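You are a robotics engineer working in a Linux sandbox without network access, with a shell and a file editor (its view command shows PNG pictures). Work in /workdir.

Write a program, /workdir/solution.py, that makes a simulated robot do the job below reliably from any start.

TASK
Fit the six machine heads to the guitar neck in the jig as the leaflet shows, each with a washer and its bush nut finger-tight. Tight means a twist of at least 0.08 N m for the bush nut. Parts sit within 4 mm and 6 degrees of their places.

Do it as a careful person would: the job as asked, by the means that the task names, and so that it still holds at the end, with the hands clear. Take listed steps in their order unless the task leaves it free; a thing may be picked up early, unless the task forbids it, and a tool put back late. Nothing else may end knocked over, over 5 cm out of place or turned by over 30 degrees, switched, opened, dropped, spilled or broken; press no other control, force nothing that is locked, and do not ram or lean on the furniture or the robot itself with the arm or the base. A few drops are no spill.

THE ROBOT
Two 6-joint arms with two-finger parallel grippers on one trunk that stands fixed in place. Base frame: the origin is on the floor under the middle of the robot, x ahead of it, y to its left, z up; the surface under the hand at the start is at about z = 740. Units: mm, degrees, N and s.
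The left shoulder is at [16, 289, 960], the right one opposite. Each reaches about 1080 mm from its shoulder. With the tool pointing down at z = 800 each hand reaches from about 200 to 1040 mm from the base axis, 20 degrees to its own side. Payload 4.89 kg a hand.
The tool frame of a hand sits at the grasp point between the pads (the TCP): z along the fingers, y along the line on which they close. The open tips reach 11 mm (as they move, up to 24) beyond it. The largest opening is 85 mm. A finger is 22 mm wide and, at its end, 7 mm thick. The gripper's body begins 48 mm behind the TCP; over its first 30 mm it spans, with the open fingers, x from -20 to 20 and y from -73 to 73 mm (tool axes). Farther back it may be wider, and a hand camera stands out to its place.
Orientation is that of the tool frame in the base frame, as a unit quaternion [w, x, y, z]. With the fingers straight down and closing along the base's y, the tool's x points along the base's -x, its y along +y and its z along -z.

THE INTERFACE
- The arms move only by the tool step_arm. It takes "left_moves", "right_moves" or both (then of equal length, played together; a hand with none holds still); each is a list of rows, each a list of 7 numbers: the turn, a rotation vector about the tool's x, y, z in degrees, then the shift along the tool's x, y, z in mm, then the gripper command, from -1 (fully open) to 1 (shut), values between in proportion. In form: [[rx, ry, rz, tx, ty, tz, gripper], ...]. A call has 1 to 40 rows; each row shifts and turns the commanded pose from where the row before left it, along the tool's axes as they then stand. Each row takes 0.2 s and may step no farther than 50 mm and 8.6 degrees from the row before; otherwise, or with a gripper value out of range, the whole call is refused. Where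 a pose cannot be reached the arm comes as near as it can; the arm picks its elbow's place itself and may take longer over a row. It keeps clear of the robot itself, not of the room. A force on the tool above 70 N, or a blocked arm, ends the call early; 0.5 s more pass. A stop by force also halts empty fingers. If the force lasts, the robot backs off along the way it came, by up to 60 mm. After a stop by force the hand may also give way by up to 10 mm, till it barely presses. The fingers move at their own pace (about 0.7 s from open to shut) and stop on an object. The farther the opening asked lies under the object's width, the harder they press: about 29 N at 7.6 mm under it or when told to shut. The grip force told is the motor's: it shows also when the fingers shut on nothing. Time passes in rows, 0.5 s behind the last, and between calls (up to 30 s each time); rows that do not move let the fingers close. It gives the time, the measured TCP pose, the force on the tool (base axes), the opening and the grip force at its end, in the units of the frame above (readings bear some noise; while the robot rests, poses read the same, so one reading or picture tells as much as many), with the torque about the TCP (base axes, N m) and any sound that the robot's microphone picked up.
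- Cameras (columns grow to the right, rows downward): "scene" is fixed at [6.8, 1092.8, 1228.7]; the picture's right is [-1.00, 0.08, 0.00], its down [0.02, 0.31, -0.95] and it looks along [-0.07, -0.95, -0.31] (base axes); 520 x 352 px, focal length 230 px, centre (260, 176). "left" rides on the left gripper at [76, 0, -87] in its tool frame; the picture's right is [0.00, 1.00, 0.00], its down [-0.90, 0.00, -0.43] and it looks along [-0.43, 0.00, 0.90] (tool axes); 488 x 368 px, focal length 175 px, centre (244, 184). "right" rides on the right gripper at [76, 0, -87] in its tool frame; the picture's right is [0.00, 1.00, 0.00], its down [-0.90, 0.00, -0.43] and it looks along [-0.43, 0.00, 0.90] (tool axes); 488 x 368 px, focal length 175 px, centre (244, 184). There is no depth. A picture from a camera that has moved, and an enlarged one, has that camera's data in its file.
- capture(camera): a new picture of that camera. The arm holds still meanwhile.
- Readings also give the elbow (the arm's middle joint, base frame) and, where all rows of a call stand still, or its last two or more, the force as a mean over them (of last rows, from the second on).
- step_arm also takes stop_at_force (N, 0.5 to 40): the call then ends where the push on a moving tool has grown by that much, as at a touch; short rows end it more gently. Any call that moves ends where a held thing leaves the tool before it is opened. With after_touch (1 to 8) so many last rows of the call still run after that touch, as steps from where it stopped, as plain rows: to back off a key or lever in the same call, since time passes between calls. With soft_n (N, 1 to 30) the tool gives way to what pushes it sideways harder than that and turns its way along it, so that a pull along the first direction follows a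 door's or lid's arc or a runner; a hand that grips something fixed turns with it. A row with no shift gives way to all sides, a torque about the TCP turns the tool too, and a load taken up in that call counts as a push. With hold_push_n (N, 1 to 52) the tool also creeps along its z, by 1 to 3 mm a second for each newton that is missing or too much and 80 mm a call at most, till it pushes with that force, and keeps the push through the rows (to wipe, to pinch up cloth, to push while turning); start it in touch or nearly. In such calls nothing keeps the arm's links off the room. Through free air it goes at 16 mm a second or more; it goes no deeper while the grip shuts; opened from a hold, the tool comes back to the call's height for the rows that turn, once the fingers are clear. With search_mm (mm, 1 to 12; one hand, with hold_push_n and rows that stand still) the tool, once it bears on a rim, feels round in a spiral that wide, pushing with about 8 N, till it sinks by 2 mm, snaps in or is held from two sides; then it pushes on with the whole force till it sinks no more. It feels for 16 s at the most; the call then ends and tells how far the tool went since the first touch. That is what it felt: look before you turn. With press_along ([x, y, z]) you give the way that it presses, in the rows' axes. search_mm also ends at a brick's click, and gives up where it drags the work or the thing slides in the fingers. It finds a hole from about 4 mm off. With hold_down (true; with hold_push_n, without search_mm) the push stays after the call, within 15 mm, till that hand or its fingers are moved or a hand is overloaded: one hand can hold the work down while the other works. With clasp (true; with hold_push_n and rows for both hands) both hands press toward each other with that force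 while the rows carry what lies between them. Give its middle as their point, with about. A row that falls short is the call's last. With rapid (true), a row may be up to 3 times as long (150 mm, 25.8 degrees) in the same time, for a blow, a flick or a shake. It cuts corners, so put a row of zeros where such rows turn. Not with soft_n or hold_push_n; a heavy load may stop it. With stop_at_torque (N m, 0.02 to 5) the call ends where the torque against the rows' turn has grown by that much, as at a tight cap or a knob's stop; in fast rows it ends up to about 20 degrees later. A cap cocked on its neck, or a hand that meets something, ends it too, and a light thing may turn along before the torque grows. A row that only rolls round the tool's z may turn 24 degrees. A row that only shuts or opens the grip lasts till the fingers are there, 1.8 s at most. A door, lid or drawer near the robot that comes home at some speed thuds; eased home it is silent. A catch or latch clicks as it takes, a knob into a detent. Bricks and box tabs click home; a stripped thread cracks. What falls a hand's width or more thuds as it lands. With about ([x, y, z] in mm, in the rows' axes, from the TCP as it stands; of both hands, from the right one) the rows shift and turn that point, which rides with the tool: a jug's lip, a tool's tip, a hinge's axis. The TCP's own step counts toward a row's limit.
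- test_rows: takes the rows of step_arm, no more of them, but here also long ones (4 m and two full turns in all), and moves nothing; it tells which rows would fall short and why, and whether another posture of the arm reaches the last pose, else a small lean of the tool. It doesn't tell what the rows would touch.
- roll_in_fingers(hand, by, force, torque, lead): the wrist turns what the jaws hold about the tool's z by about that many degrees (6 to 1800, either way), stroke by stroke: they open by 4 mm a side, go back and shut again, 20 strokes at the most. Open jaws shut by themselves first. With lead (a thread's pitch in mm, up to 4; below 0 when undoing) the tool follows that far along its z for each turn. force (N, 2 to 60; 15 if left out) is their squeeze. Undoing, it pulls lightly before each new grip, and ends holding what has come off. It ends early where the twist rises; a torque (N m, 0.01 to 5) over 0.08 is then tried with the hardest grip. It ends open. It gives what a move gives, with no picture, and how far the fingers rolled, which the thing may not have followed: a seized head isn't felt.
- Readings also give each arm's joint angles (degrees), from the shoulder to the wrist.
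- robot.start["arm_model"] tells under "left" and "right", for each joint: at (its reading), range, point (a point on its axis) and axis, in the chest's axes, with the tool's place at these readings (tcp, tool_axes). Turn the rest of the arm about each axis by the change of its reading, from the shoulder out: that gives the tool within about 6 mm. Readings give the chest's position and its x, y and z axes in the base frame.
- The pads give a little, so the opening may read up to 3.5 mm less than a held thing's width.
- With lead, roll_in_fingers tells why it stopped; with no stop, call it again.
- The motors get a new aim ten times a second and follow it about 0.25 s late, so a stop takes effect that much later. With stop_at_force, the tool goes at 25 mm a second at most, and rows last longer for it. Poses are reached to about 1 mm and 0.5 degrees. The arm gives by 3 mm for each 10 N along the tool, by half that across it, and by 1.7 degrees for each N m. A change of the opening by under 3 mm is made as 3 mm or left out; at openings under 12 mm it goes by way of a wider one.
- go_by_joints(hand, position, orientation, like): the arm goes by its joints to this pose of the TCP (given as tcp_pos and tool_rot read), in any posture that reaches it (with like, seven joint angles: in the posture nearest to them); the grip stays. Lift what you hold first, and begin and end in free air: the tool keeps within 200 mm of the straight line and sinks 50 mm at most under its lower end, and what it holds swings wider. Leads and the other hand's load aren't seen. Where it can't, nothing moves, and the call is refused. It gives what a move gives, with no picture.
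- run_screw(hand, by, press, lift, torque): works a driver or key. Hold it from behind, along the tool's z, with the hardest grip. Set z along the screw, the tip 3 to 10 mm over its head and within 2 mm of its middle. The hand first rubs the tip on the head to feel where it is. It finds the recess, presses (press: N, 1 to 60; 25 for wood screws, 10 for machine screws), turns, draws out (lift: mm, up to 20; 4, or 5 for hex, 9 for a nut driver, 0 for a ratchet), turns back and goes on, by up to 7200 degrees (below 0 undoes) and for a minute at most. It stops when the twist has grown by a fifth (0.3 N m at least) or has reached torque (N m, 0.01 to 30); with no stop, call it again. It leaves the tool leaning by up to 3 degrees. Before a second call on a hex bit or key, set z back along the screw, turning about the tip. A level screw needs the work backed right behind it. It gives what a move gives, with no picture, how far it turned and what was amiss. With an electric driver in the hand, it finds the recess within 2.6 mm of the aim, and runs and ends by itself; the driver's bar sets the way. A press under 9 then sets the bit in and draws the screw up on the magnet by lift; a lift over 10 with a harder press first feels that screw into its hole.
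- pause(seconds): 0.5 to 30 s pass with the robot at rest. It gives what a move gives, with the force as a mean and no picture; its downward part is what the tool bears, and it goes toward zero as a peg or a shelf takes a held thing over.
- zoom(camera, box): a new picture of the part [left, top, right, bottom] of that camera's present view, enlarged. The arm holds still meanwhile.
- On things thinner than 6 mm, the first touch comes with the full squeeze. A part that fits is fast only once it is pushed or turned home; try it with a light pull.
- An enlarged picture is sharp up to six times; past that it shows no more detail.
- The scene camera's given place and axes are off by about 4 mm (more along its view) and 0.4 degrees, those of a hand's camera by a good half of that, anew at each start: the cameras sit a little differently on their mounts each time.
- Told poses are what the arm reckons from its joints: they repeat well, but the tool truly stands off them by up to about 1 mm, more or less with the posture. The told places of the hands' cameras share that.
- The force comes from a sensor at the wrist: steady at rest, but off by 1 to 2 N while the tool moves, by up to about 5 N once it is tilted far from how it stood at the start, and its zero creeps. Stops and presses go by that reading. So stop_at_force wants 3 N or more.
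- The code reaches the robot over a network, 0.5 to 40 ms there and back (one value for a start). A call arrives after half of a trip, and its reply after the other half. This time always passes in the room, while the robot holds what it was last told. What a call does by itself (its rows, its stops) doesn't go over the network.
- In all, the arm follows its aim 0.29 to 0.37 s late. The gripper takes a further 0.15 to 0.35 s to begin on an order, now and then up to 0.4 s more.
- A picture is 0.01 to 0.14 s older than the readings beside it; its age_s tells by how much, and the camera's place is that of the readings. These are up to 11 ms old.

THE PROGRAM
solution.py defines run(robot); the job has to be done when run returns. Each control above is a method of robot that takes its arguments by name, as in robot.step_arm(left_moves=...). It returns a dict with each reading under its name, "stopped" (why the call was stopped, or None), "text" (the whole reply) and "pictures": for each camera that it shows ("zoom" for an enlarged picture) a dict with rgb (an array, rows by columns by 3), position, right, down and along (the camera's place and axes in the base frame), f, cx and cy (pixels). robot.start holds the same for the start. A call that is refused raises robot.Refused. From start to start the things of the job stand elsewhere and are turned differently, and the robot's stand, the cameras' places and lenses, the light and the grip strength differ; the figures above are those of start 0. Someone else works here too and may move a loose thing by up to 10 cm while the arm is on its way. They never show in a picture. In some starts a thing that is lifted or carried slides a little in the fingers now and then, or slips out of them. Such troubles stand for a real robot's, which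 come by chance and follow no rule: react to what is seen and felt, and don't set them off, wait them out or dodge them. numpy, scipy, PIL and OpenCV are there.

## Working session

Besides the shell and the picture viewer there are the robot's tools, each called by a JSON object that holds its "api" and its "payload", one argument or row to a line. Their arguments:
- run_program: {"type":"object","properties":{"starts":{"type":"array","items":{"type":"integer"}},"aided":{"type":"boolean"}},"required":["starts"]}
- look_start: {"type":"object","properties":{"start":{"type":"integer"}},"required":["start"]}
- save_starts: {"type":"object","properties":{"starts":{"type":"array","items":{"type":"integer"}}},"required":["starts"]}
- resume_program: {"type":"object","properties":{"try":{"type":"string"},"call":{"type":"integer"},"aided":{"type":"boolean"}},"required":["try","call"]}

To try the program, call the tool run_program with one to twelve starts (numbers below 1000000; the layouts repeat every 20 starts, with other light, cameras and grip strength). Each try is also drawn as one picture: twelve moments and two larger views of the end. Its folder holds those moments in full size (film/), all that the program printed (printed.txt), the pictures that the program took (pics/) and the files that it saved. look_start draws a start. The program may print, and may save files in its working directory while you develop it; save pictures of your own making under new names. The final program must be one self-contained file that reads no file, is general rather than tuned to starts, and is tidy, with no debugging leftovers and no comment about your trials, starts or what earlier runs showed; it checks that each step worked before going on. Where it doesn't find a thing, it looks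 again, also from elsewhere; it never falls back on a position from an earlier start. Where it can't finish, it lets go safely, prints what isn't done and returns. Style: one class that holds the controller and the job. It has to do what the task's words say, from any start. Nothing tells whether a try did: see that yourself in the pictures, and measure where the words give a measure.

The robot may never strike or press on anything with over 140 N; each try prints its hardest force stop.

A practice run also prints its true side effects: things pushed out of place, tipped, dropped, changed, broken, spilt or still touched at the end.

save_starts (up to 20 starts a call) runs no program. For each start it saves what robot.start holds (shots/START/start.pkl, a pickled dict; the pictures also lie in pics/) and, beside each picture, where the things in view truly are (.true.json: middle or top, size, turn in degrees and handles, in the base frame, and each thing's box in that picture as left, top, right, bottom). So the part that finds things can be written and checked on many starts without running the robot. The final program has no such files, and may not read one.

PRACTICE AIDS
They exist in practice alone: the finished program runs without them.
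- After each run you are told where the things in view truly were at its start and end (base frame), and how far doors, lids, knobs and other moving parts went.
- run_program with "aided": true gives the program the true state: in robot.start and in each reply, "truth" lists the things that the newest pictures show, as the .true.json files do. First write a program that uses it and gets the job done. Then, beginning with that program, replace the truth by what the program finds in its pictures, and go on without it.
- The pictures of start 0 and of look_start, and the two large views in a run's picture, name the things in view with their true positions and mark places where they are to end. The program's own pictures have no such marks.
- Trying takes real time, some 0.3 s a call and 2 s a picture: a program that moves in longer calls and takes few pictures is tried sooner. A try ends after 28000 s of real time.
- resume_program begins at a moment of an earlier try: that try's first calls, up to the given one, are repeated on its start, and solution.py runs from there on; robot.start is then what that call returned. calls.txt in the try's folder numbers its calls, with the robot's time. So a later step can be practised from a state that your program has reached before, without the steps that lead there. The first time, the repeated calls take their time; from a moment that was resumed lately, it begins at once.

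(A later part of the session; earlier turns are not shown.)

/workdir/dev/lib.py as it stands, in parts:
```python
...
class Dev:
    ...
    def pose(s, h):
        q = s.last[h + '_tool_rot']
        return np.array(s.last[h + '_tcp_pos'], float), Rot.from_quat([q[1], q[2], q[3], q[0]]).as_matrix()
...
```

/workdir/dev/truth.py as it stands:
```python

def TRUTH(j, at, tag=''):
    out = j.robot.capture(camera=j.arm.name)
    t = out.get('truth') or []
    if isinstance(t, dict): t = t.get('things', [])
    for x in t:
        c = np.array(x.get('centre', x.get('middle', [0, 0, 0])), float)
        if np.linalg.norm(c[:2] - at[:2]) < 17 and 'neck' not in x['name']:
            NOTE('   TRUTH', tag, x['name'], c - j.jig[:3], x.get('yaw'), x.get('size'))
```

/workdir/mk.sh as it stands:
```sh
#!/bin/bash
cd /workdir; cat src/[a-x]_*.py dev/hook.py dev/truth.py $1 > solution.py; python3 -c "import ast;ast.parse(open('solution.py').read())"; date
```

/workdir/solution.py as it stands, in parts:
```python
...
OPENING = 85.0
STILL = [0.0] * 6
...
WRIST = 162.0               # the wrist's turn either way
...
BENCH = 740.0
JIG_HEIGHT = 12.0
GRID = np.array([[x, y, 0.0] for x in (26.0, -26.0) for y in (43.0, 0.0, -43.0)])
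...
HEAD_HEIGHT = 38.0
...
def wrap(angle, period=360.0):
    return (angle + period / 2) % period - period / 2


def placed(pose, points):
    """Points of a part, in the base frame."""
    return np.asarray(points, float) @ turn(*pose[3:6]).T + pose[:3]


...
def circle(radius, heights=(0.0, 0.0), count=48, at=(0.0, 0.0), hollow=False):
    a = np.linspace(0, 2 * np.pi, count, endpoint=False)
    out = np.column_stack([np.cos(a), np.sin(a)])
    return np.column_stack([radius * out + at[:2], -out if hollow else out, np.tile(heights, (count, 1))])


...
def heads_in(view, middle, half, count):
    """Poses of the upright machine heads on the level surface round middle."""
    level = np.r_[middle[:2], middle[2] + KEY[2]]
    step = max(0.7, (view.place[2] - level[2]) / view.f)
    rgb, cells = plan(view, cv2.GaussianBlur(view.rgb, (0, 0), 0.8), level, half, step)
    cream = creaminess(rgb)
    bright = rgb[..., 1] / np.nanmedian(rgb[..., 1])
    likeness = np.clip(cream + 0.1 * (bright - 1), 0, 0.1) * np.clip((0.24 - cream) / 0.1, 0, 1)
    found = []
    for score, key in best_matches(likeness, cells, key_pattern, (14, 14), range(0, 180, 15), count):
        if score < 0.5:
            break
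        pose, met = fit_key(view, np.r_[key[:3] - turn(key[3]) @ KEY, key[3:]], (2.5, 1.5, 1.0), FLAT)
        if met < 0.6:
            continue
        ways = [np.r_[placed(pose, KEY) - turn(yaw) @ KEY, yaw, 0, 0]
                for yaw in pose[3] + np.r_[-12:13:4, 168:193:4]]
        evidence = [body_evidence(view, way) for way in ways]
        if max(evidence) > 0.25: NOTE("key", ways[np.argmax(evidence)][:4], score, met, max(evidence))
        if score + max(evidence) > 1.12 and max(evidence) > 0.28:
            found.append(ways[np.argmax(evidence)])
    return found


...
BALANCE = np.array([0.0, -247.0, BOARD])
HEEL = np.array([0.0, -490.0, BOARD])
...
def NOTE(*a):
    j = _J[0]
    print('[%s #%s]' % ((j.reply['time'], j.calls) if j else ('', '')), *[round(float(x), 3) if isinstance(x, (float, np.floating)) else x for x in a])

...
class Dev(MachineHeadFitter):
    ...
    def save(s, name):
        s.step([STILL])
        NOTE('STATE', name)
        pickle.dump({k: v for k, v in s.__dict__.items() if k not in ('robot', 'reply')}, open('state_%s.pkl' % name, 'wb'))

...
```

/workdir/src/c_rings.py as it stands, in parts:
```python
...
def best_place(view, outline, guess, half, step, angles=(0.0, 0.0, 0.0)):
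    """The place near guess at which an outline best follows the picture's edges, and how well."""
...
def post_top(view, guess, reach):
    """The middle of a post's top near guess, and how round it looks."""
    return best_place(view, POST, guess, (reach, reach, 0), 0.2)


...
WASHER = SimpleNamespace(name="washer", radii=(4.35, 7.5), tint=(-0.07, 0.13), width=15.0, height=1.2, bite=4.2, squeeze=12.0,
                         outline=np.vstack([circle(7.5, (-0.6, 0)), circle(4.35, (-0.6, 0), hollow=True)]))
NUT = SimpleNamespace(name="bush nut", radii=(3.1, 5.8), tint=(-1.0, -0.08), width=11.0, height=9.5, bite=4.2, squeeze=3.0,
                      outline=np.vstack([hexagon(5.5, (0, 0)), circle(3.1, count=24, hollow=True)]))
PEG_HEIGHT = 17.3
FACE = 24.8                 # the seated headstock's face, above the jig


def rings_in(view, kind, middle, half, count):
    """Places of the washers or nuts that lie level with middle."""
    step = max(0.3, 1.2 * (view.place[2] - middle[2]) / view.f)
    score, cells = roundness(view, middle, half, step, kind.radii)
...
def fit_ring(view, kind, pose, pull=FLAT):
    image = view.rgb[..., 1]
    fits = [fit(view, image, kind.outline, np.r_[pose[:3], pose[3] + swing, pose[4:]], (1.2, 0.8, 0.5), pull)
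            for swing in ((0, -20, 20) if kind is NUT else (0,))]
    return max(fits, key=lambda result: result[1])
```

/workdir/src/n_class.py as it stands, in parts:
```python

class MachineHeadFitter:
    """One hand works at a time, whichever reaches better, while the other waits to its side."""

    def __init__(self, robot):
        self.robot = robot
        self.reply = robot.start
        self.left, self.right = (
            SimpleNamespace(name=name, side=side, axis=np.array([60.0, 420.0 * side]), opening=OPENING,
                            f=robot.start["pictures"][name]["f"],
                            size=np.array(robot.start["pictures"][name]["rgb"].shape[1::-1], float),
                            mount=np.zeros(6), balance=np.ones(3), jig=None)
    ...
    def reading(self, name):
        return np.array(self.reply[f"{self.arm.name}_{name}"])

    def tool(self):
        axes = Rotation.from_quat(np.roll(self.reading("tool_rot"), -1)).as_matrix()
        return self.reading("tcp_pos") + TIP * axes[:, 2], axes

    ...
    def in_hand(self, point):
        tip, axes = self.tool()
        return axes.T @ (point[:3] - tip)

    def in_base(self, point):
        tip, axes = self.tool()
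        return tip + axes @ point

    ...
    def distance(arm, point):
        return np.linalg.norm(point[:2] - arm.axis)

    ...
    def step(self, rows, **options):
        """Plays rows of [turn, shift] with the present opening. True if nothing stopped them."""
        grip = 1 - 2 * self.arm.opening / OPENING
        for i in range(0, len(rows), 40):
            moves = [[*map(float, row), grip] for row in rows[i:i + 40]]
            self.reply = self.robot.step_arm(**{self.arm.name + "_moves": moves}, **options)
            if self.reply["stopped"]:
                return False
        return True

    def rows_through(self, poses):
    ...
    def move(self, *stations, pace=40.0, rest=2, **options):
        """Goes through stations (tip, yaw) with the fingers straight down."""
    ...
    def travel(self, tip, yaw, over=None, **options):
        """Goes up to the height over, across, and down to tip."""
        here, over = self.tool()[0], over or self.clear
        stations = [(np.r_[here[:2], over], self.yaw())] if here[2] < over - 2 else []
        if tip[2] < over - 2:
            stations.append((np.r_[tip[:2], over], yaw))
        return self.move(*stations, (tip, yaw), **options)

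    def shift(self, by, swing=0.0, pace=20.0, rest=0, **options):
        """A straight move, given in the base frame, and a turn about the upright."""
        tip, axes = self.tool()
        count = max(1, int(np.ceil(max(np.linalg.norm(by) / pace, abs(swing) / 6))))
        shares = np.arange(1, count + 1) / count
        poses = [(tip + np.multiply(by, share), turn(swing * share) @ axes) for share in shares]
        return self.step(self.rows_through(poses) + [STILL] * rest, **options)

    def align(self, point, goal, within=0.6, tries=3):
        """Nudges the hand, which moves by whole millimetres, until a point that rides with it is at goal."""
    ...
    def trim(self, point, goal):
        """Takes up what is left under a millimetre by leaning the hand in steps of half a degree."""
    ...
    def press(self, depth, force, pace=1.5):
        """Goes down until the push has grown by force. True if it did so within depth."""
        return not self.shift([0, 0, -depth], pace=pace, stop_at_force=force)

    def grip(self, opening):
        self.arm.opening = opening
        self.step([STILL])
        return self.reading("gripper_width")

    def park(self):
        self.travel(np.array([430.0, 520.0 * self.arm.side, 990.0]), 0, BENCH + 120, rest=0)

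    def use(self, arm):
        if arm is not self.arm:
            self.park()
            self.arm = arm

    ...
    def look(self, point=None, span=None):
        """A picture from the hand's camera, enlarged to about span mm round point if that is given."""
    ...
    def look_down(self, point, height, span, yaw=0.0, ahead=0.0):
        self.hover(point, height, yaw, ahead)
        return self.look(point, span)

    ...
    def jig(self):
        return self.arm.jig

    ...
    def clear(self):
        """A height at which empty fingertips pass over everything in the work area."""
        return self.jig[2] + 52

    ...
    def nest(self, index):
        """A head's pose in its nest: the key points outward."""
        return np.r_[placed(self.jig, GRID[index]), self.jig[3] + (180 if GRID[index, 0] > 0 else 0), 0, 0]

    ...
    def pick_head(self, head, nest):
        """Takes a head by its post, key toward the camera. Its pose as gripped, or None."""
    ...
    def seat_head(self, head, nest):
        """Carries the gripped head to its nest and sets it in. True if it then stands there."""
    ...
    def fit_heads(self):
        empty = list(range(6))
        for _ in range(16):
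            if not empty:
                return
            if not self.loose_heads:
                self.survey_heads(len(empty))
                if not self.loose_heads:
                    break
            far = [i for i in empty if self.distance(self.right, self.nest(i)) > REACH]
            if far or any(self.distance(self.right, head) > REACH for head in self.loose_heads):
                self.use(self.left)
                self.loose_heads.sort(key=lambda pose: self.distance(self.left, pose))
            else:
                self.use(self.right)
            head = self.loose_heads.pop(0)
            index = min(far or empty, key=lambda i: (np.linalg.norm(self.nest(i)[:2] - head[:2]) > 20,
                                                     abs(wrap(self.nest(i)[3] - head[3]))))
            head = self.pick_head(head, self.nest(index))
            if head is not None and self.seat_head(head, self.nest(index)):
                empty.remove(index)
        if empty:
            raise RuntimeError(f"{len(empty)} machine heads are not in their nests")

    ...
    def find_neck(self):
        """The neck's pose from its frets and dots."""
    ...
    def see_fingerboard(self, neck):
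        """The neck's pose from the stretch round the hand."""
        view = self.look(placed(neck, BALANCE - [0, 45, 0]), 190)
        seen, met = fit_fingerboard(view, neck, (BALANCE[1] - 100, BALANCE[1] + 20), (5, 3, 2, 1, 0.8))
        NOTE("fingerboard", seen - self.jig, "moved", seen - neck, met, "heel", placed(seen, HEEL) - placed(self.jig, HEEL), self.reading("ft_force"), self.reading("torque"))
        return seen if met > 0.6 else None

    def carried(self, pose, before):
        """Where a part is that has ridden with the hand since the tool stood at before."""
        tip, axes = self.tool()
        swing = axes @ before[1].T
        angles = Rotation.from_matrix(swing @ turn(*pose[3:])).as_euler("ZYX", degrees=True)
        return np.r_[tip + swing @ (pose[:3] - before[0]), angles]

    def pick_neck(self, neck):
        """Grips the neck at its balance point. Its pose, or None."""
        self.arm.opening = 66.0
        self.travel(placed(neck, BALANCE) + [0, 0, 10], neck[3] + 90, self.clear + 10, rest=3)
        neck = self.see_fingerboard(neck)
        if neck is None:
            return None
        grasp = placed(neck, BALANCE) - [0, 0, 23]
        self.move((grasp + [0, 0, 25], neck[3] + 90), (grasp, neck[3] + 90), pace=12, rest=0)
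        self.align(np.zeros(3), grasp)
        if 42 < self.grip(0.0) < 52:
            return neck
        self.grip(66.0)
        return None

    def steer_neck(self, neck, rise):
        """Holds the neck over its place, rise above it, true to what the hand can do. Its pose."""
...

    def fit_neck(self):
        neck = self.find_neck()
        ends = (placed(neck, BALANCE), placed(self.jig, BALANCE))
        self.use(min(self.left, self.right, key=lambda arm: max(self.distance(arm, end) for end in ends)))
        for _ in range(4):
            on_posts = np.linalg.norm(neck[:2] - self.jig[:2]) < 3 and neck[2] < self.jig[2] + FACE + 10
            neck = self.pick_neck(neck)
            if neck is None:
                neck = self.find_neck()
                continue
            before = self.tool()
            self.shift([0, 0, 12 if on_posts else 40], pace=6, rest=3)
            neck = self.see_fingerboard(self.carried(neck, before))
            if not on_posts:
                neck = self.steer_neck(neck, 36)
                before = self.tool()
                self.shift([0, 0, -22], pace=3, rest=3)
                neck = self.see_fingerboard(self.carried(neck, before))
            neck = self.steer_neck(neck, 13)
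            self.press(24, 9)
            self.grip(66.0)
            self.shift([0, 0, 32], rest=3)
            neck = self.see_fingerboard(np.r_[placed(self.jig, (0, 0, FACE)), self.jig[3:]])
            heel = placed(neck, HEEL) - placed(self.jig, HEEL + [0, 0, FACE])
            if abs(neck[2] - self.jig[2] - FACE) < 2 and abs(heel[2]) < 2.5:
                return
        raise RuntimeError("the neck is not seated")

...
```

{"api": "resume_program", "payload": {
  "try": "018_start0",
  "call": 256
}}

```text
start 0: the program ran to its end; ended at 781 s after 195 calls; force stops 0; side effects: none; picture: runs/019_start0/film.png
truly, at the start (base frame, mm): guitar neck middle [692.0, -105.0, 779.0], turned -92.0 degrees; machine head middle [386.0, -199.0, 759.0], turned 177.0 degrees; washer middle [392.0, 129.0, 757.0], turned -90.0 degrees; machine head middle [440.0, -165.0, 759.0], turned 153.0 degrees; washer middle [392.0, 87.0, 757.0], turned -90.0 degrees; machine head middle [397.0, -285.0, 759.0], turned -164.0 degrees; washer middle [392.0, 45.0, 757.0], turned -90.0 degrees; machine head middle [409.0, -471.0, 759.0], turned -40.0 degrees; washer middle [392.0, 3.0, 757.0], turned -90.0 degrees; machine head middle [415.0, -347.0, 759.0], turned 95.0 degrees; washer middle [392.0, -39.0, 757.0], turned -90.0 degrees; machine head middle [434.0, -399.0, 759.0], turned 82.0 degrees; washer middle [392.0, -81.0, 757.0], turned -90.0 degrees; bush nut middle [426.0, 129.0, 753.0], turned -90.0 degrees; bush nut middle [426.0, 87.0, 753.0], turned -90.0 degrees; bush nut middle [426.0, 45.0, 753.0], turned -90.0 degrees
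truly, at the end (base frame, mm): guitar neck middle [547.0, -180.0, 777.0], turned -90.0 degrees; machine head middle [507.0, 101.0, 771.0], turned 90.0 degrees; washer middle [521.0, 14.0, 778.0], turned -90.0 degrees; machine head middle [507.0, 58.0, 771.0], turned 90.0 degrees; washer middle [521.0, 56.0, 778.0], turned -90.0 degrees; machine head middle [586.0, 99.0, 771.0], turned -90.0 degrees; machine head middle [587.0, 12.0, 771.0], turned -91.0 degrees; machine head middle [508.0, 15.0, 771.0], turned 90.0 degrees; machine head middle [586.0, 55.0, 771.0], turned -91.0 degrees; bush nut middle [521.0, 13.0, 783.0], turned -90.0 degrees; bush nut middle [521.0, 56.0, 782.0], turned -86.0 degrees; peg board middle [409.0, 24.0, 749.0], turned -90.0 degrees; neck stand middle [692.0, -114.0, 753.0], turned -92.0 degrees; white parts box lid flap middle [552.0, 315.0, 741.0], turned to 0.0 degrees (shut 90.0, open 0.0); white parts box lid middle [552.0, 413.0, 741.0], turned to 0.0 degrees (shut 90.0, open 0.0); white parts box right lid wing middle [450.0, 409.0, 741.0], turned to 0.0 degrees (shut 90.0, open 0.0)
truly, parts that move: white parts box right back ear turns from 90 (shut) to 0 (open) degrees: 0 at the start, 0 to 0 on the way, 0 at the end; white parts box right side turns from 90 (shut) to 0 (open) degrees: -0 at the start, -0 to -0 on the way, -0 at the end; white parts box right lid wing turns from 90 (shut) to 0 (open) degrees: 0 at the start, 0 to 0 on the way, 0 at the end; white parts box lid flap turns from 90 (shut) to 0 (open) degrees: 0 at the start, 0 to 0 on the way, 0 at the end; white parts box lid turns from 90 (shut) to 0 (open) degrees: 0 at the start, 0 to 0 on the way, 0 at the end
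 #361] nut 2 [ 26.11 -42.76  30.15] 0.29 0.63
[705.0 #363] inspect 3 [ 0.35 -0.15  0.  ] 0.937 washer [0.6 0.3 0. ] 0.979
[709.4 #366] align [ 0.06  0.08 -0.5 ]
[710.6 #367] gripped bush nut [426.41  45.42 757.4    0.34  -0.    -0.  ] 1.0 11.2 [-0.39 -0.1  -4.8 ] [0.3 0.4 0.4]
[714.1 #370] held [-0.15  0.   -0.  ] 0.943 11.2
[714.1 #370] align [-1.24  0.07  0.9 ]
[715.0 #371] align [ 0.16  0.07 -0.3 ]
[715.0 #371] trim [-0.24  0.12 12.79] [-0.5 -0.5]
[715.8 #372] trim [ 0.08 -0.14 12.9 ] [0.5 0. ]
[719.0 #373] nut down [-0.43 -0.07 -3.5 ]
[720.6 #375] nut 3 [-26.56  42.71  34.95] 0.228 0.816
[723.3 #377] inspect 4 [ 0.3  -0.15  0.  ] 0.918 washer [0.38 1.28 0.  ] 0.972
[727.7 #380] align [-0.63  0.47  0.5 ]
[728.5 #381] align [0.57 0.57 0.4 ]
[729.7 #382] gripped bush nut [426.32  87.07 757.4   -0.02  -0.    -0.  ] 1.0 10.8 [-0.6   0.55 -4.6 ] [0.4 0.5 0.1]
[733.1 #385] held [-0.22 -0.    0.  ] 0.941 10.8
[733.1 #385] align [-1.25 -0.67  0.2 ]
[734.0 #386] align [0.15 0.53 0.2 ]
[734.0 #386] trim [-0.15  0.55 12.3 ] [-1.5 -0.5]
[734.9 #387] trim [-0.09 -0.05 12.31] [ 0.  -0.5]
[737.9 #388] nut down [ 0.09  0.09 -3.19]
[739.1 #390] nut 4 [-25.85  -0.24  35.63] -0.345 0.775
[741.6 #392] inspect 4 [ 0.   -0.15  0.  ] 0.914 washer [0.45 1.12 0.  ] 0.962
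[744.2 #393] align [-0.23  0.22 -1.3 ]
[745.0 #394] align [-0.53  0.32 -0.4 ]
[745.0 #394] trim [0.61 0.1  0.4 ] [-0.   1.5]
[745.8 #395] trim [-1.01  0.27  0.38] [-0.5 -2. ]
[747.4 #397] sweep [ 0.21 -0.14 -0.6 ] [0.6 0.6 2.8]
[748.4 #398] swept [ 0.41  0.16 -0.2 ] [-0.2  0.6  3.1] 13.6 0.1
[751.9 #401] inspect 4 [ 0.25 -0.35  0.  ] 0.891 washer [0.38 0.6  0.  ] 0.972
[754.8 #402] align [ 0.18  0.12 -0.5 ]
[754.8 #402] trim [-0.09  0.2   0.5 ] [-0.5 -0. ]
[755.6 #403] trim [-0.04  0.18  0.5 ] [-0.5 -0. ]
[756.4 #404] sweep [ 0.17 -0.04 -0.9 ] [0.5 0.7 2.1]
[757.6 #405] swept [-0.09 -0.07  0.3 ] [-0.1  1.4  4.6] 12.3 10.8
[761.5 #408] inspect 4 [-0.05 -0.3   0.  ] 0.93 washer [-0.08 -0.15  0.  ] 0.964
[765.6 #411] inspect 5 [ 0.25 -0.4   0.  ] 0.931 washer [-0.38  1.05  0.  ] 0.978
[769.8 #414] align [-0.09 -0.39 -0.1 ]
[771.0 #415] gripped bush nut [426.   129.12 757.4    0.31  -0.    -0.  ] 1.0 10.8 [-0.08 -0.51 -4.1 ] [0.3 1.1 0.4]
[774.6 #418] held [-0.37 -0.   -0.  ] 0.947 10.8
[774.6 #418] align [-0.38 -0.48 -0.1 ]
[774.6 #418] trim [ 0.35 -0.43 12.6 ] [1. 1.]
[775.5 #419] trim [-0.34 -0.2  12.61] [ 0.5 -1. ]
[779.3 #421] nut down [ 0.3   0.25 -3.09]
[780.5 #423] nut 5 [-25.54 -43.24  35.25] -0.464 0.794
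```

```bash
cd /workdir; grep -v 'align' runs/019_start0/printed.txt | cut -c1-200
```

```text
[382.6 #232] inspect 0 [-0.1  -0.25  0.  ] 0.917 washer [ 0.38 -1.65  0.  ] 0.979
[389.0 #236] gripped bush nut [426.19 -81.18 757.4    0.17  -0.    -0.  ] 1.0 10.8 [ 0.15 -0.58 -4.1 ] [0.6 0.4 0.6]
[393.1 #239] held [-0.52  0.   -0.  ] 0.931 10.8
[393.1 #239] trim [-0.57 -0.33 12.3 ] [ 1.  -1.5]
[394.0 #240] trim [ 0.09  0.33 12.7 ] [-1.   0.5]
[397.9 #242] nut down [-0.35  0.02 -3.1 ]
[399.5 #244] nut 0 [25.64 42.99 35.55] -4.002 0.769
[402.3 #246] inspect 0 [-0.4  -0.05  0.  ] 0.901 washer [ 0.38 -1.65  0.  ] 0.925
[405.5 #248] trim [0.03 0.33 0.3 ] [-1.  0.]
[406.3 #249] trim [ 0.16 -0.    0.3 ] [0.  0.5]
[407.1 #250] sweep [ 0.25 -0.27 -0.6 ] [0.  0.5 1.3]
[408.1 #251] swept [ 0.16 -0.08  0.3 ] [ 1.  -0.2  2.1] 13.6 0.7
[411.3 #254] inspect 0 [-0.25 -0.2   0.  ] 0.792 washer [ 0.15 -0.75  0.  ] 0.96
[415.3 #257] trim [ 0.56 -0.44  0.2 ] [1.  1.5]
[416.1 #258] trim [-0.15  0.08  0.3 ] [-0.  -0.5]
[417.0 #259] sweep [-0.13 -0.   -0.29] [ 0.5 -0.1  0.8]
[418.0 #260] swept [-0.13 -0.    0.01] [ 0.5 -0.2  1.2] 13.6 0.1
[421.2 #263] inspect 0 [-0.25 -0.1   0.  ] 0.843 washer [ 0.15 -0.52  0.  ] 0.97
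[423.1 #265] nut 0 [25.74 43.14 34.8 ] 0.115 0.789
[427.3 #267] trim [-0.34  0.26  0.2 ] [-0.5 -1. ]
[428.1 #268] trim [ 0.1  -0.21  0.1 ] [0.5 0. ]
[428.9 #269] stroke 301.848 1961.999
[432.9 #270] stroke True [ 0.17  0.13 -7.8 ] -179.659 [0.1 0.6 0.3] [-0.11  0.08  0.01] 10.8 16.1
[441.6 #272] stroke True [ 0.17  0.13 -7.8 ] -179.773 [ 0.5 -0.2  0. ] [0.03 0.06 0.01] 10.8 16.3
[450.3 #274] stroke True [-0.29  0.23 -7.7 ] 179.998 [2.3 0.2 0.3] [-0.08  0.03  0.01] 11.2 17.2
[457.9 #276] stroke True [ 0.22  0.18 -8.  ] -179.775 [1.1 0.7 0. ] [-0.09  0.01  0.03] 11.2 16.4
[466.7 #278] stroke True [ 0.32  0.18 -7.8 ] -179.774 [0.2 0.7 1. ] [-0.1   0.06  0.01] 11.2 17.2
[475.1 #280] stroke True [ 0.17 -0.02 -7.7 ] -179.888 [0.8 0.7 0.7] [-0.08  0.11  0.01] 11.2 17.4
[481.9 #282] stroke True [ 0.39  0.18 -7.7 ] -59.901 [ 0.7 -0.8  0.2] [-0.12 -0.08  0.03] 11.2 16.8
[485.6 #285] nut 0 [25.89 43.39 30.67] 0.099 0.513
   STOP roll_in_fingers the twist at the wrist rose to the torque asked for
   TEXT roll_in_fingers fingers rolled: 187.0 | strokes: 3
[502.8 #287] nut 0 [25.99 43.44 30.22] -0.737 0.574
[506.0 #289] inspect 1 [ 0.4 -0.3  0. ] 0.941 washer [-0.6  -0.08  0.  ] 0.976
[512.9 #294] gripped bush nut [426.18 -38.89 757.4    0.35  -0.    -0.  ] 1.0 10.8 [ 0.02 -0.31 -4.8 ] [1.  0.8 0.5]
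[516.7 #297] held [-0.3  0.   0. ] 0.935 10.8
[516.7 #297] trim [ 0.26 -0.2  12.2 ] [0.5 1. ]
[517.6 #298] trim [-0.01 -0.   12.31] [ 0. -0.]
[520.7 #299] nut down [-0.34  0.25 -3.29]
[521.9 #301] nut 1 [26.   -0.11 34.87] 0.11 0.82
[521.9 #302] nut 1 [26.05 -0.11 34.8 ] 0.11 0.808
[526.0 #304] trim [ 0.19 -0.08 -0.3 ] [0.  0.5]
[526.0 #304] stroke 305.653 1962.0
[530.8 #305] stroke True [-0.1   0.24 -7.9 ] -179.771 [0.6 0.6 0.5] [-0.09  0.11  0.01] 10.8 16.9
[538.6 #307] stroke True [ 0.15 -0.06 -7.1 ] 179.886 [1.6 1.7 0.1] [-0.07  0.13  0.04] 11.2 17.3
[547.1 #309] stroke True [ 0.    0.24 -8.2 ] -180.0 [ 0.7 -0.1  0.4] [0.03 0.08 0.02] 11.2 17.1
[555.6 #311] stroke True [ 0.05 -0.01 -7.8 ] -180.0 [0.8 1.4 0.5] [0.01 0.11 0.02] 10.8 17.1
[564.0 #313] stroke True [ 0.1  -0.16 -7.7 ] -179.885 [1.  1.6 0.1] [-0.05  0.08  0.03] 11.2 17.4
[572.3 #315] stroke True [-0.25  0.04 -7.8 ] -179.771 [ 0.5  0.5 -0.2] [-0.07  0.1   0.01] 11.2 17.2
[579.8 #317] stroke True [-0.01  0.04 -7.8 ] -60.1 [0.6 0.4 0.3] [-0.06  0.06  0.03] 10.8 16.9
[583.4 #320] nut 1 [25.95 -0.06 30.82] -3.998 0.569
   STOP roll_in_fingers the twist at the wrist rose to the torque asked for
   TEXT roll_in_fingers fingers rolled: 186.0 | strokes: 3
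[600.5 #322] nut 1 [26.2  -0.01 30.45] -0.014 0.546
[603.6 #324] inspect 2 [ 0.  -0.3  0. ] 0.936 washer [-0.38 -0.23  0.  ] 0.977
[610.2 #329] gripped bush nut [426.39   3.04 757.4    0.14  -0.    -0.  ] 1.0 10.8 [-0.37 -0.44 -4.2 ] [1.  0.4 0.7]
[613.9 #332] held [-0.07 -0.    0.  ] 0.941 10.8
[615.6 #334] trim [ 0.19  0.21 12.1 ] [-0.5  0.5]
[616.4 #335] trim [-0.07 -0.11 12.  ] [ 0.5 -0. ]
[619.5 #336] nut down [ 0.58 -0.05 -3.5 ]
[620.7 #338] nut 2 [ 26.46 -43.06  34.88] -0.114 0.817
[620.7 #339] nut 2 [ 26.41 -43.06  34.95] -0.114 0.815
[624.9 #341] trim [-0.17 -0.59 -0.3 ] [ 1.5 -0.5]
[625.7 #342] trim [-0.   -0.43 -0.38] [ 1. -0.]
[626.5 #343] stroke 309.173 2034.0
[630.7 #344] stroke True [-0.33  0.37 -8.03] 179.909 [-1.6  0.2  0.5] [-0.04  0.18  0.03] 10.8 17.5
[639.2 #346] stroke True [ 0.22  0.32 -8.33] -179.862 [ 0.5  0.1 -0.1] [-0.11  0.1   0.01] 11.2 17.1
[647.8 #348] stroke True [ 0.07  0.27 -6.73] -179.862 [0.5 0.9 3. ] [-0.08  0.13  0.01] 11.2 17.3
[656.3 #350] stroke True [ 0.17  0.37 -7.93] 179.909 [0.6 0.8 0.8] [-0.13  0.14  0.02] 11.2 19.4
[666.0 #352] stroke True [ 0.17  0.37 -7.93] -179.977 [0.6 0.8 0.8] [-0.13  0.12  0.02] 11.2 17.1
[674.5 #354] stroke True [-0.03  0.22 -6.53] -179.863 [0.5 1.2 2.7] [-0.13  0.14  0.01] 11.2 17.7
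[681.5 #356] stroke True [-0.16  0.26 -8.13] -120.371 [ 0.5 -2.1  0. ] [-0.17  0.02  0.01] 11.2 17.5
[685.7 #359] nut 2 [ 26.26 -43.06  30.75] 0.011 0.524
   STOP roll_in_fingers the twist at the wrist rose to the torque asked for
   TEXT roll_in_fingers fingers rolled: 131.0 | strokes: 3
[702.3 #361] nut 2 [ 26.11 -42.76  30.15] 0.29 0.63
[705.0 #363] inspect 3 [ 0.35 -0.15  0.  ] 0.937 washer [0.6 0.3 0. ] 0.979
[710.6 #367] gripped bush nut [426.41  45.42 757.4    0.34  -0.    -0.  ] 1.0 11.2 [-0.39 -0.1  -4.8 ] [0.3 0.4 0.4]
[714.1 #370] held [-0.15  0.   -0.  ] 0.943 11.2
[715.0 #371] trim [-0.24  0.12 12.79] [-0.5 -0.5]
[715.8 #372] trim [ 0.08 -0.14 12.9 ] [0.5 0. ]
[719.0 #373] nut down [-0.43 -0.07 -3.5 ]
[720.6 #375] nut 3 [-26.56  42.71  34.95] 0.228 0.816
[723.3 #377] inspect 4 [ 0.3  -0.15  0.  ] 0.918 washer [0.38 1.28 0.  ] 0.972
[729.7 #382] gripped bush nut [426.32  87.07 757.4   -0.02  -0.    -0.  ] 1.0 10.8 [-0.6   0.55 -4.6 ] [0.4 0.5 0.1]
[733.1 #385] held [-0.22 -0.    0.  ] 0.941 10.8
[734.0 #386] trim [-0.15  0.55 12.3 ] [-1.5 -0.5]
[734.9 #387] trim [-0.09 -0.05 12.31] [ 0.  -0.5]
[737.9 #388] nut down [ 0.09  0.09 -3.19]
[739.1 #390] nut 4 [-25.85  -0.24  35.63] -0.345 0.775
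[741.6 #392] inspect 4 [ 0.   -0.15  0.  ] 0.914 washer [0.45 1.12 0.  ] 0.962
[745.0 #394] trim [0.61 0.1  0.4 ] [-0.   1.5]
[745.8 #395] trim [-1.01  0.27  0.38] [-0.5 -2. ]
[747.4 #397] sweep [ 0.21 -0.14 -0.6 ] [0.6 0.6 2.8]
[748.4 #398] swept [ 0.41  0.16 -0.2 ] [-0.2  0.6  3.1] 13.6 0.1
[751.9 #401] inspect 4 [ 0.25 -0.35  0.  ] 0.891 washer [0.38 0.6  0.  ] 0.972
[754.8 #402] trim [-0.09  0.2   0.5 ] [-0.5 -0. ]
[755.6 #403] trim [-0.04  0.18  0.5 ] [-0.5 -0. ]
[756.4 #404] sweep [ 0.17 -0.04 -0.9 ] [0.5 0.7 2.1]
[757.6 #405] swept [-0.09 -0.07  0.3 ] [-0.1  1.4  4.6] 12.3 10.8
[761.5 #408] inspect 4 [-0.05 -0.3   0.  ] 0.93 washer [-0.08 -0.15  0.  ] 0.964
[765.6 #411] inspect 5 [ 0.25 -0.4   0.  ] 0.931 washer [-0.38  1.05  0.  ] 0.978
[771.0 #415] gripped bush nut [426.   129.12 757.4    0.31  -0.    -0.  ] 1.0 10.8 [-0.08 -0.51 -4.1 ] [0.3 1.1 0.4]
[774.6 #418] held [-0.37 -0.   -0.  ] 0.947 10.8
[774.6 #418] trim [ 0.35 -0.43 12.6 ] [1. 1.]
[775.5 #419] trim [-0.34 -0.2  12.61] [ 0.5 -1. ]
[779.3 #421] nut down [ 0.3   0.25 -3.09]
[780.5 #423] nut 5 [-25.54 -43.24  35.25] -0.464 0.794
```

```bash
cd /workdir && python3 - <<'E'
def sub(s,a,b):
    assert a in s,a
    return s.replace(a,b)
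s=open('src/n_class.py').read()
s=sub(s,'''

class MachineHeadFitter:''','''

class Mishap(Exception):
    """A step went wrong, but it may be tried again."""


class MachineHeadFitter:''')
s=sub(s,'''        """Plays rows of [turn, shift] with the present opening. True if nothing stopped them."""''',
'''        """Plays rows of [turn, shift] with the present opening. False if a stop that was asked for ended them."""''')
s=sub(s,'''            if self.reply["stopped"]:
                return False
        return True
''','''            stopped = self.reply["stopped"]
            if stopped and (not options or "left the tool" in stopped):
                raise Mishap(stopped)
            if stopped:
                return False
        return True
''')
s=sub(s,'''    def park(self):''','''    def let_go(self):
        """Sets down whatever the hand holds, opens it a little and lifts it clear."""
        try:
            if self.reading("gripper_force") > 5 and self.reading("gripper_width") > 0.6:
                self.press(max(1.0, self.tool()[0][2] - BENCH), 4, pace=3)
        except Mishap:
            pass
        self.grip(min(OPENING, self.reading("gripper_width") + 12))
        self.shift([0, 0, max(0.0, BENCH + 85 - self.tool()[0][2])])

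    def attempt(self, action, *arguments):
        """The action's result, or None, with the hand empty and clear, after a mishap."""
        try:
            return action(*arguments)
        except Mishap as mishap:
            NOTE("MISHAP", action.__name__, mishap, self.tool()[0] - self.jig[:3], self.reading("gripper_width"))
            self.look()
            self.let_go()
            return None

    def park(self):''')
s=sub(s,'''            head = self.pick_head(head, self.nest(index))
            if head is not None and self.seat_head(head, self.nest(index)):
                empty.remove(index)
''','''            head = self.attempt(self.pick_head, head, self.nest(index))
            if head is not None and self.attempt(self.seat_head, head, self.nest(index)):
                empty.remove(index)
''')
s=sub(s,'''        return seen if met > 0.6 else None
''','''        if met < 0.6:
            raise Mishap("the fingerboard is not where it was expected")
        return seen
''')
s=sub(s,'''        """Grips the neck at its balance point. Its pose, or None."""''','''        """Grips the neck at its balance point. Its pose."""''')
s=sub(s,'''        neck = self.see_fingerboard(neck)
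        if neck is None:
            return None
''','''        neck = self.see_fingerboard(neck)
''')
s=sub(s,'''        if 42 < self.grip(0.0) < 52:
            return neck
        self.grip(66.0)
        return None
''','''        if not 42 < self.grip(0.0) < 52:
            raise Mishap("the neck was not gripped")
        return neck
''')
i=s.index('    def fit_neck(self')
s=s[:i]+'''    def seat_neck(self, neck):
        """Lifts the neck and lowers it over the posts. True if it then lies in its place."""
        on_posts = np.linalg.norm(neck[:2] - self.jig[:2]) < 3 and neck[2] < self.jig[2] + FACE + 10
        neck = self.pick_neck(neck)
        before = self.tool()
        self.shift([0, 0, 12 if on_posts else 40], pace=6, rest=3)
        neck = self.see_fingerboard(self.carried(neck, before))
        if not on_posts:
            neck = self.steer_neck(neck, 36)
            before = self.tool()
            self.shift([0, 0, -22], pace=3, rest=3)
            neck = self.see_fingerboard(self.carried(neck, before))
        self.steer_neck(neck, 13)
        self.press(24, 9)
        self.grip(66.0)
        self.shift([0, 0, 32], rest=3)
        neck = self.see_fingerboard(np.r_[placed(self.jig, (0, 0, FACE)), self.jig[3:]])
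        heel = placed(neck, HEEL) - placed(self.jig, HEEL + [0, 0, FACE])
        return abs(neck[2] - self.jig[2] - FACE - 1) < 2 and abs(heel[2] - 0.5) < 2.5

    def fit_neck(self):
        for _ in range(4):
            neck = self.find_neck()
            ends = (placed(neck, BALANCE), placed(self.jig, BALANCE))
            self.use(min(self.left, self.right, key=lambda arm: max(self.distance(arm, end) for end in ends)))
            if self.attempt(self.seat_neck, neck):
                return
        raise RuntimeError("the neck is not seated")

    # Step 4: the washers. The left hand reaches all posts and the whole peg board.

    def post(self, index):
        return placed(self.jig, GRID[index] + [0, 0, HEAD_HEIGHT])

    def survey_posts(self):
        view = self.look_down(self.jig[:3] + [0, 0, HEAD_HEIGHT], self.clear + 15, 135)
        found = [post_top(view, self.post(index), 2) for index in range(6)]
        NOTE("posts", [(top - self.post(i))[:2] for i, (top, _) in enumerate(found)], np.array([score for _, score in found]))
        if min(score for _, score in found) < 0.45:
            raise RuntimeError("a post does not stand through its hole")
        return [top for top, _ in found]

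    def survey_rings(self, kind):
        for x, y in ((-135, -10), (-120, -150), (-120, 130)):
            spot = placed(self.jig, (x, y, PEG_HEIGHT - JIG_HEIGHT))
            view = self.look_down(spot, spot[2] + 110, 430)
            found = rings_in(view, kind, spot, (100, 220), 16)
            found = [ring for ring in found if np.any(np.abs(ring[:2] - self.jig[:2]) > (65, 75))]
            NOTE("survey", kind.name, [ring[:2] for ring in found])
            if found:
                return sorted(found, key=lambda pose: pose[1])
        raise RuntimeError(f"no loose {kind.name} was found")

    def pick_ring(self, kind, stock):
        """Lifts the next washer or nut off its peg. Where its top is in the hand."""
        if not stock:
            stock += self.survey_rings(kind)
        ring = stock.pop(0)
        self.arm.opening = kind.width + 8
        self.travel(ring[:3] + [0, 0, 10], 0)
        view = self.look(ring, 70)
        seen = rings_in(view, kind, ring[:3], (12, 12), 1)
        if not seen:
            stock.clear()
            raise Mishap(f"the {kind.name} has been moved")
        ring, met = fit_ring(view, kind, seen[0])
        yaw = wrap(ring[3], 60) if kind is NUT else 0
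        grasp = ring[:3] - [0, 0, kind.bite]
        if not self.move((grasp + [0, 0, 8], yaw), (grasp, yaw), pace=6, rest=0, stop_at_force=8):
            raise Mishap("the fingers met something")
        self.align(np.zeros(3), grasp)
        width = self.grip(kind.squeeze)
        point = self.in_hand(ring) * [1, 0, 1]
        NOTE("gripped", kind.name, ring, met, width, self.in_hand(ring), self.reading("ft_force"))
        if abs(width - kind.width) > 1.2:
            raise Mishap(f"the {kind.name} was not gripped")
        self.shift([0, 0, 12], pace=4)
        return point

    def bring(self, kind, stock, top):
        """Fetches a washer or nut to just above a post's top. Where it then is in the hand."""
        point = self.pick_ring(kind, stock)
        above = top + [0, 0, kind.height + 3]
        self.travel(above + [0, 0, point[2]], 0, self.clear)
        view = self.look(self.in_base(point), 50)
        seen, score = best_place(view, kind.outline, self.in_base(point), (5, 0.5, 0), 0.3, (self.yaw(), 0, 0))
        NOTE("held", self.in_hand(seen) - point, score, self.reading("gripper_width"))
        if abs(self.reading("gripper_width") - kind.width) > 1.2:
            raise Mishap(f"the {kind.name} has slipped")
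        if abs(self.in_hand(seen)[0] - point[0]) > 0.7:
            point = self.in_hand(seen) * [1, 0, 1]
        self.align(point, above)
        self.trim(point, above)
        return point

    def inspect(self, index):
        """From straight above: a post's top, and the offset of its washer or None if none lies there."""
        view = self.look_down(self.post(index), self.clear, 50)
        top, top_score = post_top(view, self.post(index), 2)
        level = np.r_[top[:2], self.jig[2] + FACE + WASHER.height]
        washer, score = best_place(view, circle(7.5), level, (2.4, 2.4, 0), 0.3)
        NOTE("inspect", index, top - self.post(index), top_score, "washer", washer - level, score)
        return top, washer - level if score > 0.6 else None

    def sweep(self, top):
        """With the fingertips round a post and down on the face, brushes its washer to the middle."""
        spot = np.r_[top[:2], self.jig[2] + FACE + 0.7]
        self.align(np.zeros(3), spot, within=0.8)
        self.trim(np.zeros(3), spot)
        self.shift([0, 0, round(self.jig[2] + FACE - 0.5 - self.tool()[0][2])])
        NOTE("sweep", self.tool()[0] - spot, self.reading("ft_force"))
        self.grip(12.5)
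        NOTE("swept", self.tool()[0] - spot, self.reading("ft_force"), self.reading("gripper_width"), self.reading("gripper_force"))
        self.grip(20.0)

    def centre_washer(self, index, within=0.65):
        """Sweeps a washer until a nut's sleeve will pass through it. The post's top."""
        for _ in range(4):
            top, offset = self.inspect(index)
            if offset is None:
                raise Mishap("no washer lies round the post")
            if np.linalg.norm(offset) < within:
                break
            across = np.degrees(np.arctan2(offset[1], offset[0])) + 90
            self.arm.opening = 20.0
            self.travel(np.r_[top[:2], self.jig[2] + FACE + 1], wrap(across, 180), pace=25, rest=0)
            self.sweep(top)
            within = max(within, 0.65)
        return top

    def place_washer(self, index, stock, top):
        self.bring(WASHER, stock, top)
        self.shift([0, 0, self.jig[2] + FACE + 0.7 - self.tool()[0][2]], pace=3, stop_at_force=4)
        self.grip(20.0)
        self.sweep(top)
        if self.inspect(index)[1] is None:
            raise Mishap("no washer lies round the post")
        return True

    def fit_washers(self):
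        self.use(self.left)
        stock = []
        for index, top in enumerate(self.survey_posts()):
            if not any(self.attempt(self.place_washer, index, stock, top) for _ in range(5)):
                raise RuntimeError(f"{6 - index} washers are not on their posts")

    # Step 5: the bush nuts.

    def place_nut(self, index, stock):
        """Slides a nut down a post and lets it go at the start of the thread."""
        top = self.centre_washer(index)
        point = self.bring(NUT, stock, top)
        self.press(17, 3)
        NOTE("nut down", self.in_base(point) - top)
        for _ in range(2):
            if self.in_base(point)[2] > top[2] + 5:
                self.step([STILL], hold_push_n=4, search_mm=2)
                NOTE("searched", self.in_base(point) - top)
        if self.in_base(point)[2] > top[2] + 5:
            raise Mishap("the nut does not go over its post")
        self.grip(17.0)
        return True

    def see_nut(self, index):
        """From beside a post: the place and yaw of its nut's top face."""
        if np.linalg.norm(self.tool()[0] - self.post(index)) > 15:
            self.arm.opening = 20.0
            self.travel(self.post(index) + [0, 0, 3], 0)
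        view = self.look(self.post(index) - [0, 0, 6], 50)
        top = post_top(view, self.post(index), 2)[0]
        (place, score), yaw = max(((best_place(view, NUT.outline, top - [0, 0, 5], (0, 0, 4), 0.3, (yaw, 0, 0)), yaw)
                                   for yaw in range(0, 60, 4)), key=lambda result: result[0][1])
        NOTE("nut", index, place - self.jig[:3], wrap(yaw - self.yaw(), 60), score)
        if score < 0.35:
            raise Mishap("no nut is seen on the post")
        return np.r_[place, yaw]

    def roll(self, angle, opening, **options):
        """Sets the opening, then turns the hand about its own axis; a positive angle screws in."""
        self.arm.opening = opening
        turned = np.linspace(0, angle, int(np.ceil(abs(angle) / 23.5)) + 1).round(1)
        return self.step([STILL] + [[0, 0, part, 0, 0, 0] for part in np.diff(turned)], **options)

    def straddle(self, nut):
        """Puts the open fingers beside a nut's flats, with the wrist wound back. The stroke that this leaves."""
        spot = np.r_[nut[:2], self.jig[2] + FACE + 2.7]
        heading = self.heading(spot)
        wound = WRIST - (heading + WRIST - nut[3]) % 60
        self.arm.opening = 17.0
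        self.move((spot, self.yaw()), pace=15, rest=0)
        self.roll(wrap(self.yaw() - heading) - wound, 17.0)
        self.align(np.zeros(3), spot)
        self.trim(np.zeros(3), spot)
        return (wound + WRIST) // 60 * 60

    def run_down(self, angle, stroke):
        """Spins the nut in by about that angle. False if it stuck before."""
        while angle > 0:
            part = min(stroke, np.ceil(angle / 60) * 60)
            if not self.roll(part, 8.0, stop_at_torque=0.1):
                NOTE("stuck", angle, self.yaw(), self.reading("torque"))
                self.grip(17.0)
                return False
            angle -= part
            self.roll(-part if angle > 0 else min(0, stroke - part - 170), 17.0)
        return True

    def tighten(self):
        """True if the nut took the twist."""
        self.reply = self.robot.roll_in_fingers(hand=self.arm.name, by=720, force=15, torque=TWIST, lead=PITCH)
        self.arm.opening = 18.0
        return "torque asked" in (self.reply["stopped"] or "")

    def screw(self, index):
        """Screws a nut down onto its washer. True once it is there and tight."""
        stuck = tight = swept = False
        for _ in range(8):
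            nut = self.see_nut(index)
            rise = nut[2] - self.jig[2] - SEATED
            if tight and rise < 0.8:
                return True
            if (stuck or tight) and rise >= 0.8:
                self.straddle(nut)
                self.roll(120, 17.0)
                self.roll(-120, 0.0)
                self.grip(17.0)
            if (stuck or tight) and rise >= 0.8 or rise > THREAD + 0.3 and not swept:
                self.centre_washer(index, within=0.0)
                stuck, tight, swept = False, False, True
                continue
            stroke = self.straddle(nut)
            stuck = not self.run_down(rise / PITCH * 360 - 150, stroke)
            tight = not stuck and self.tighten()
        return False

    def fit_nuts(self):
        stock = []
        for index in range(6):
            if not any(self.attempt(self.place_nut, index, stock) for _ in range(5)):
                raise RuntimeError(f"{6 - index} bush nuts are not on their posts")
            if not any(self.attempt(self.screw, index) for _ in range(3)):
                raise RuntimeError("a bush nut does not screw home")

    def work(self):
        steps = [("finding the jig", self.set_up), ("the machine heads", self.fit_heads), ("the neck", self.fit_neck),
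                 ("the washers", self.fit_washers), ("the bush nuts", self.fit_nuts)]
        try:
            while steps:
                steps[0][1]()
                self.save(steps[0][1].__name__)
                steps.pop(0)
            print("All six machine heads are fitted and their bush nuts are tight.")
        except (RuntimeError, Mishap, self.robot.Refused) as trouble:
            print(f"Stopped: {trouble}. Not done: {', '.join(name for name, _ in steps)}.")
            self.let_go()
        self.park()
'''
open('src/n_class.py','w').write(s)
s=open('src/c_rings.py').read()
s=sub(s,"above the jig\n","""above the jig
SEATED = 30.4               # a tight nut's top, above the jig
THREAD = 4.5                # its way down from the start of the thread
PITCH = 0.75
TWIST = 0.15                # N m, well over the 0.08 that counts as tight
""")
open('src/c_rings.py','w').write(s)
E
cat > dev/full.py <<'E'
def run(robot):
    Dev(robot).work()
E
./mk.sh dev/full.py; python3 -m pyflakes solution.py 2>/dev/null | head
```

```text
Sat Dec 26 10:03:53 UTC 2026
```

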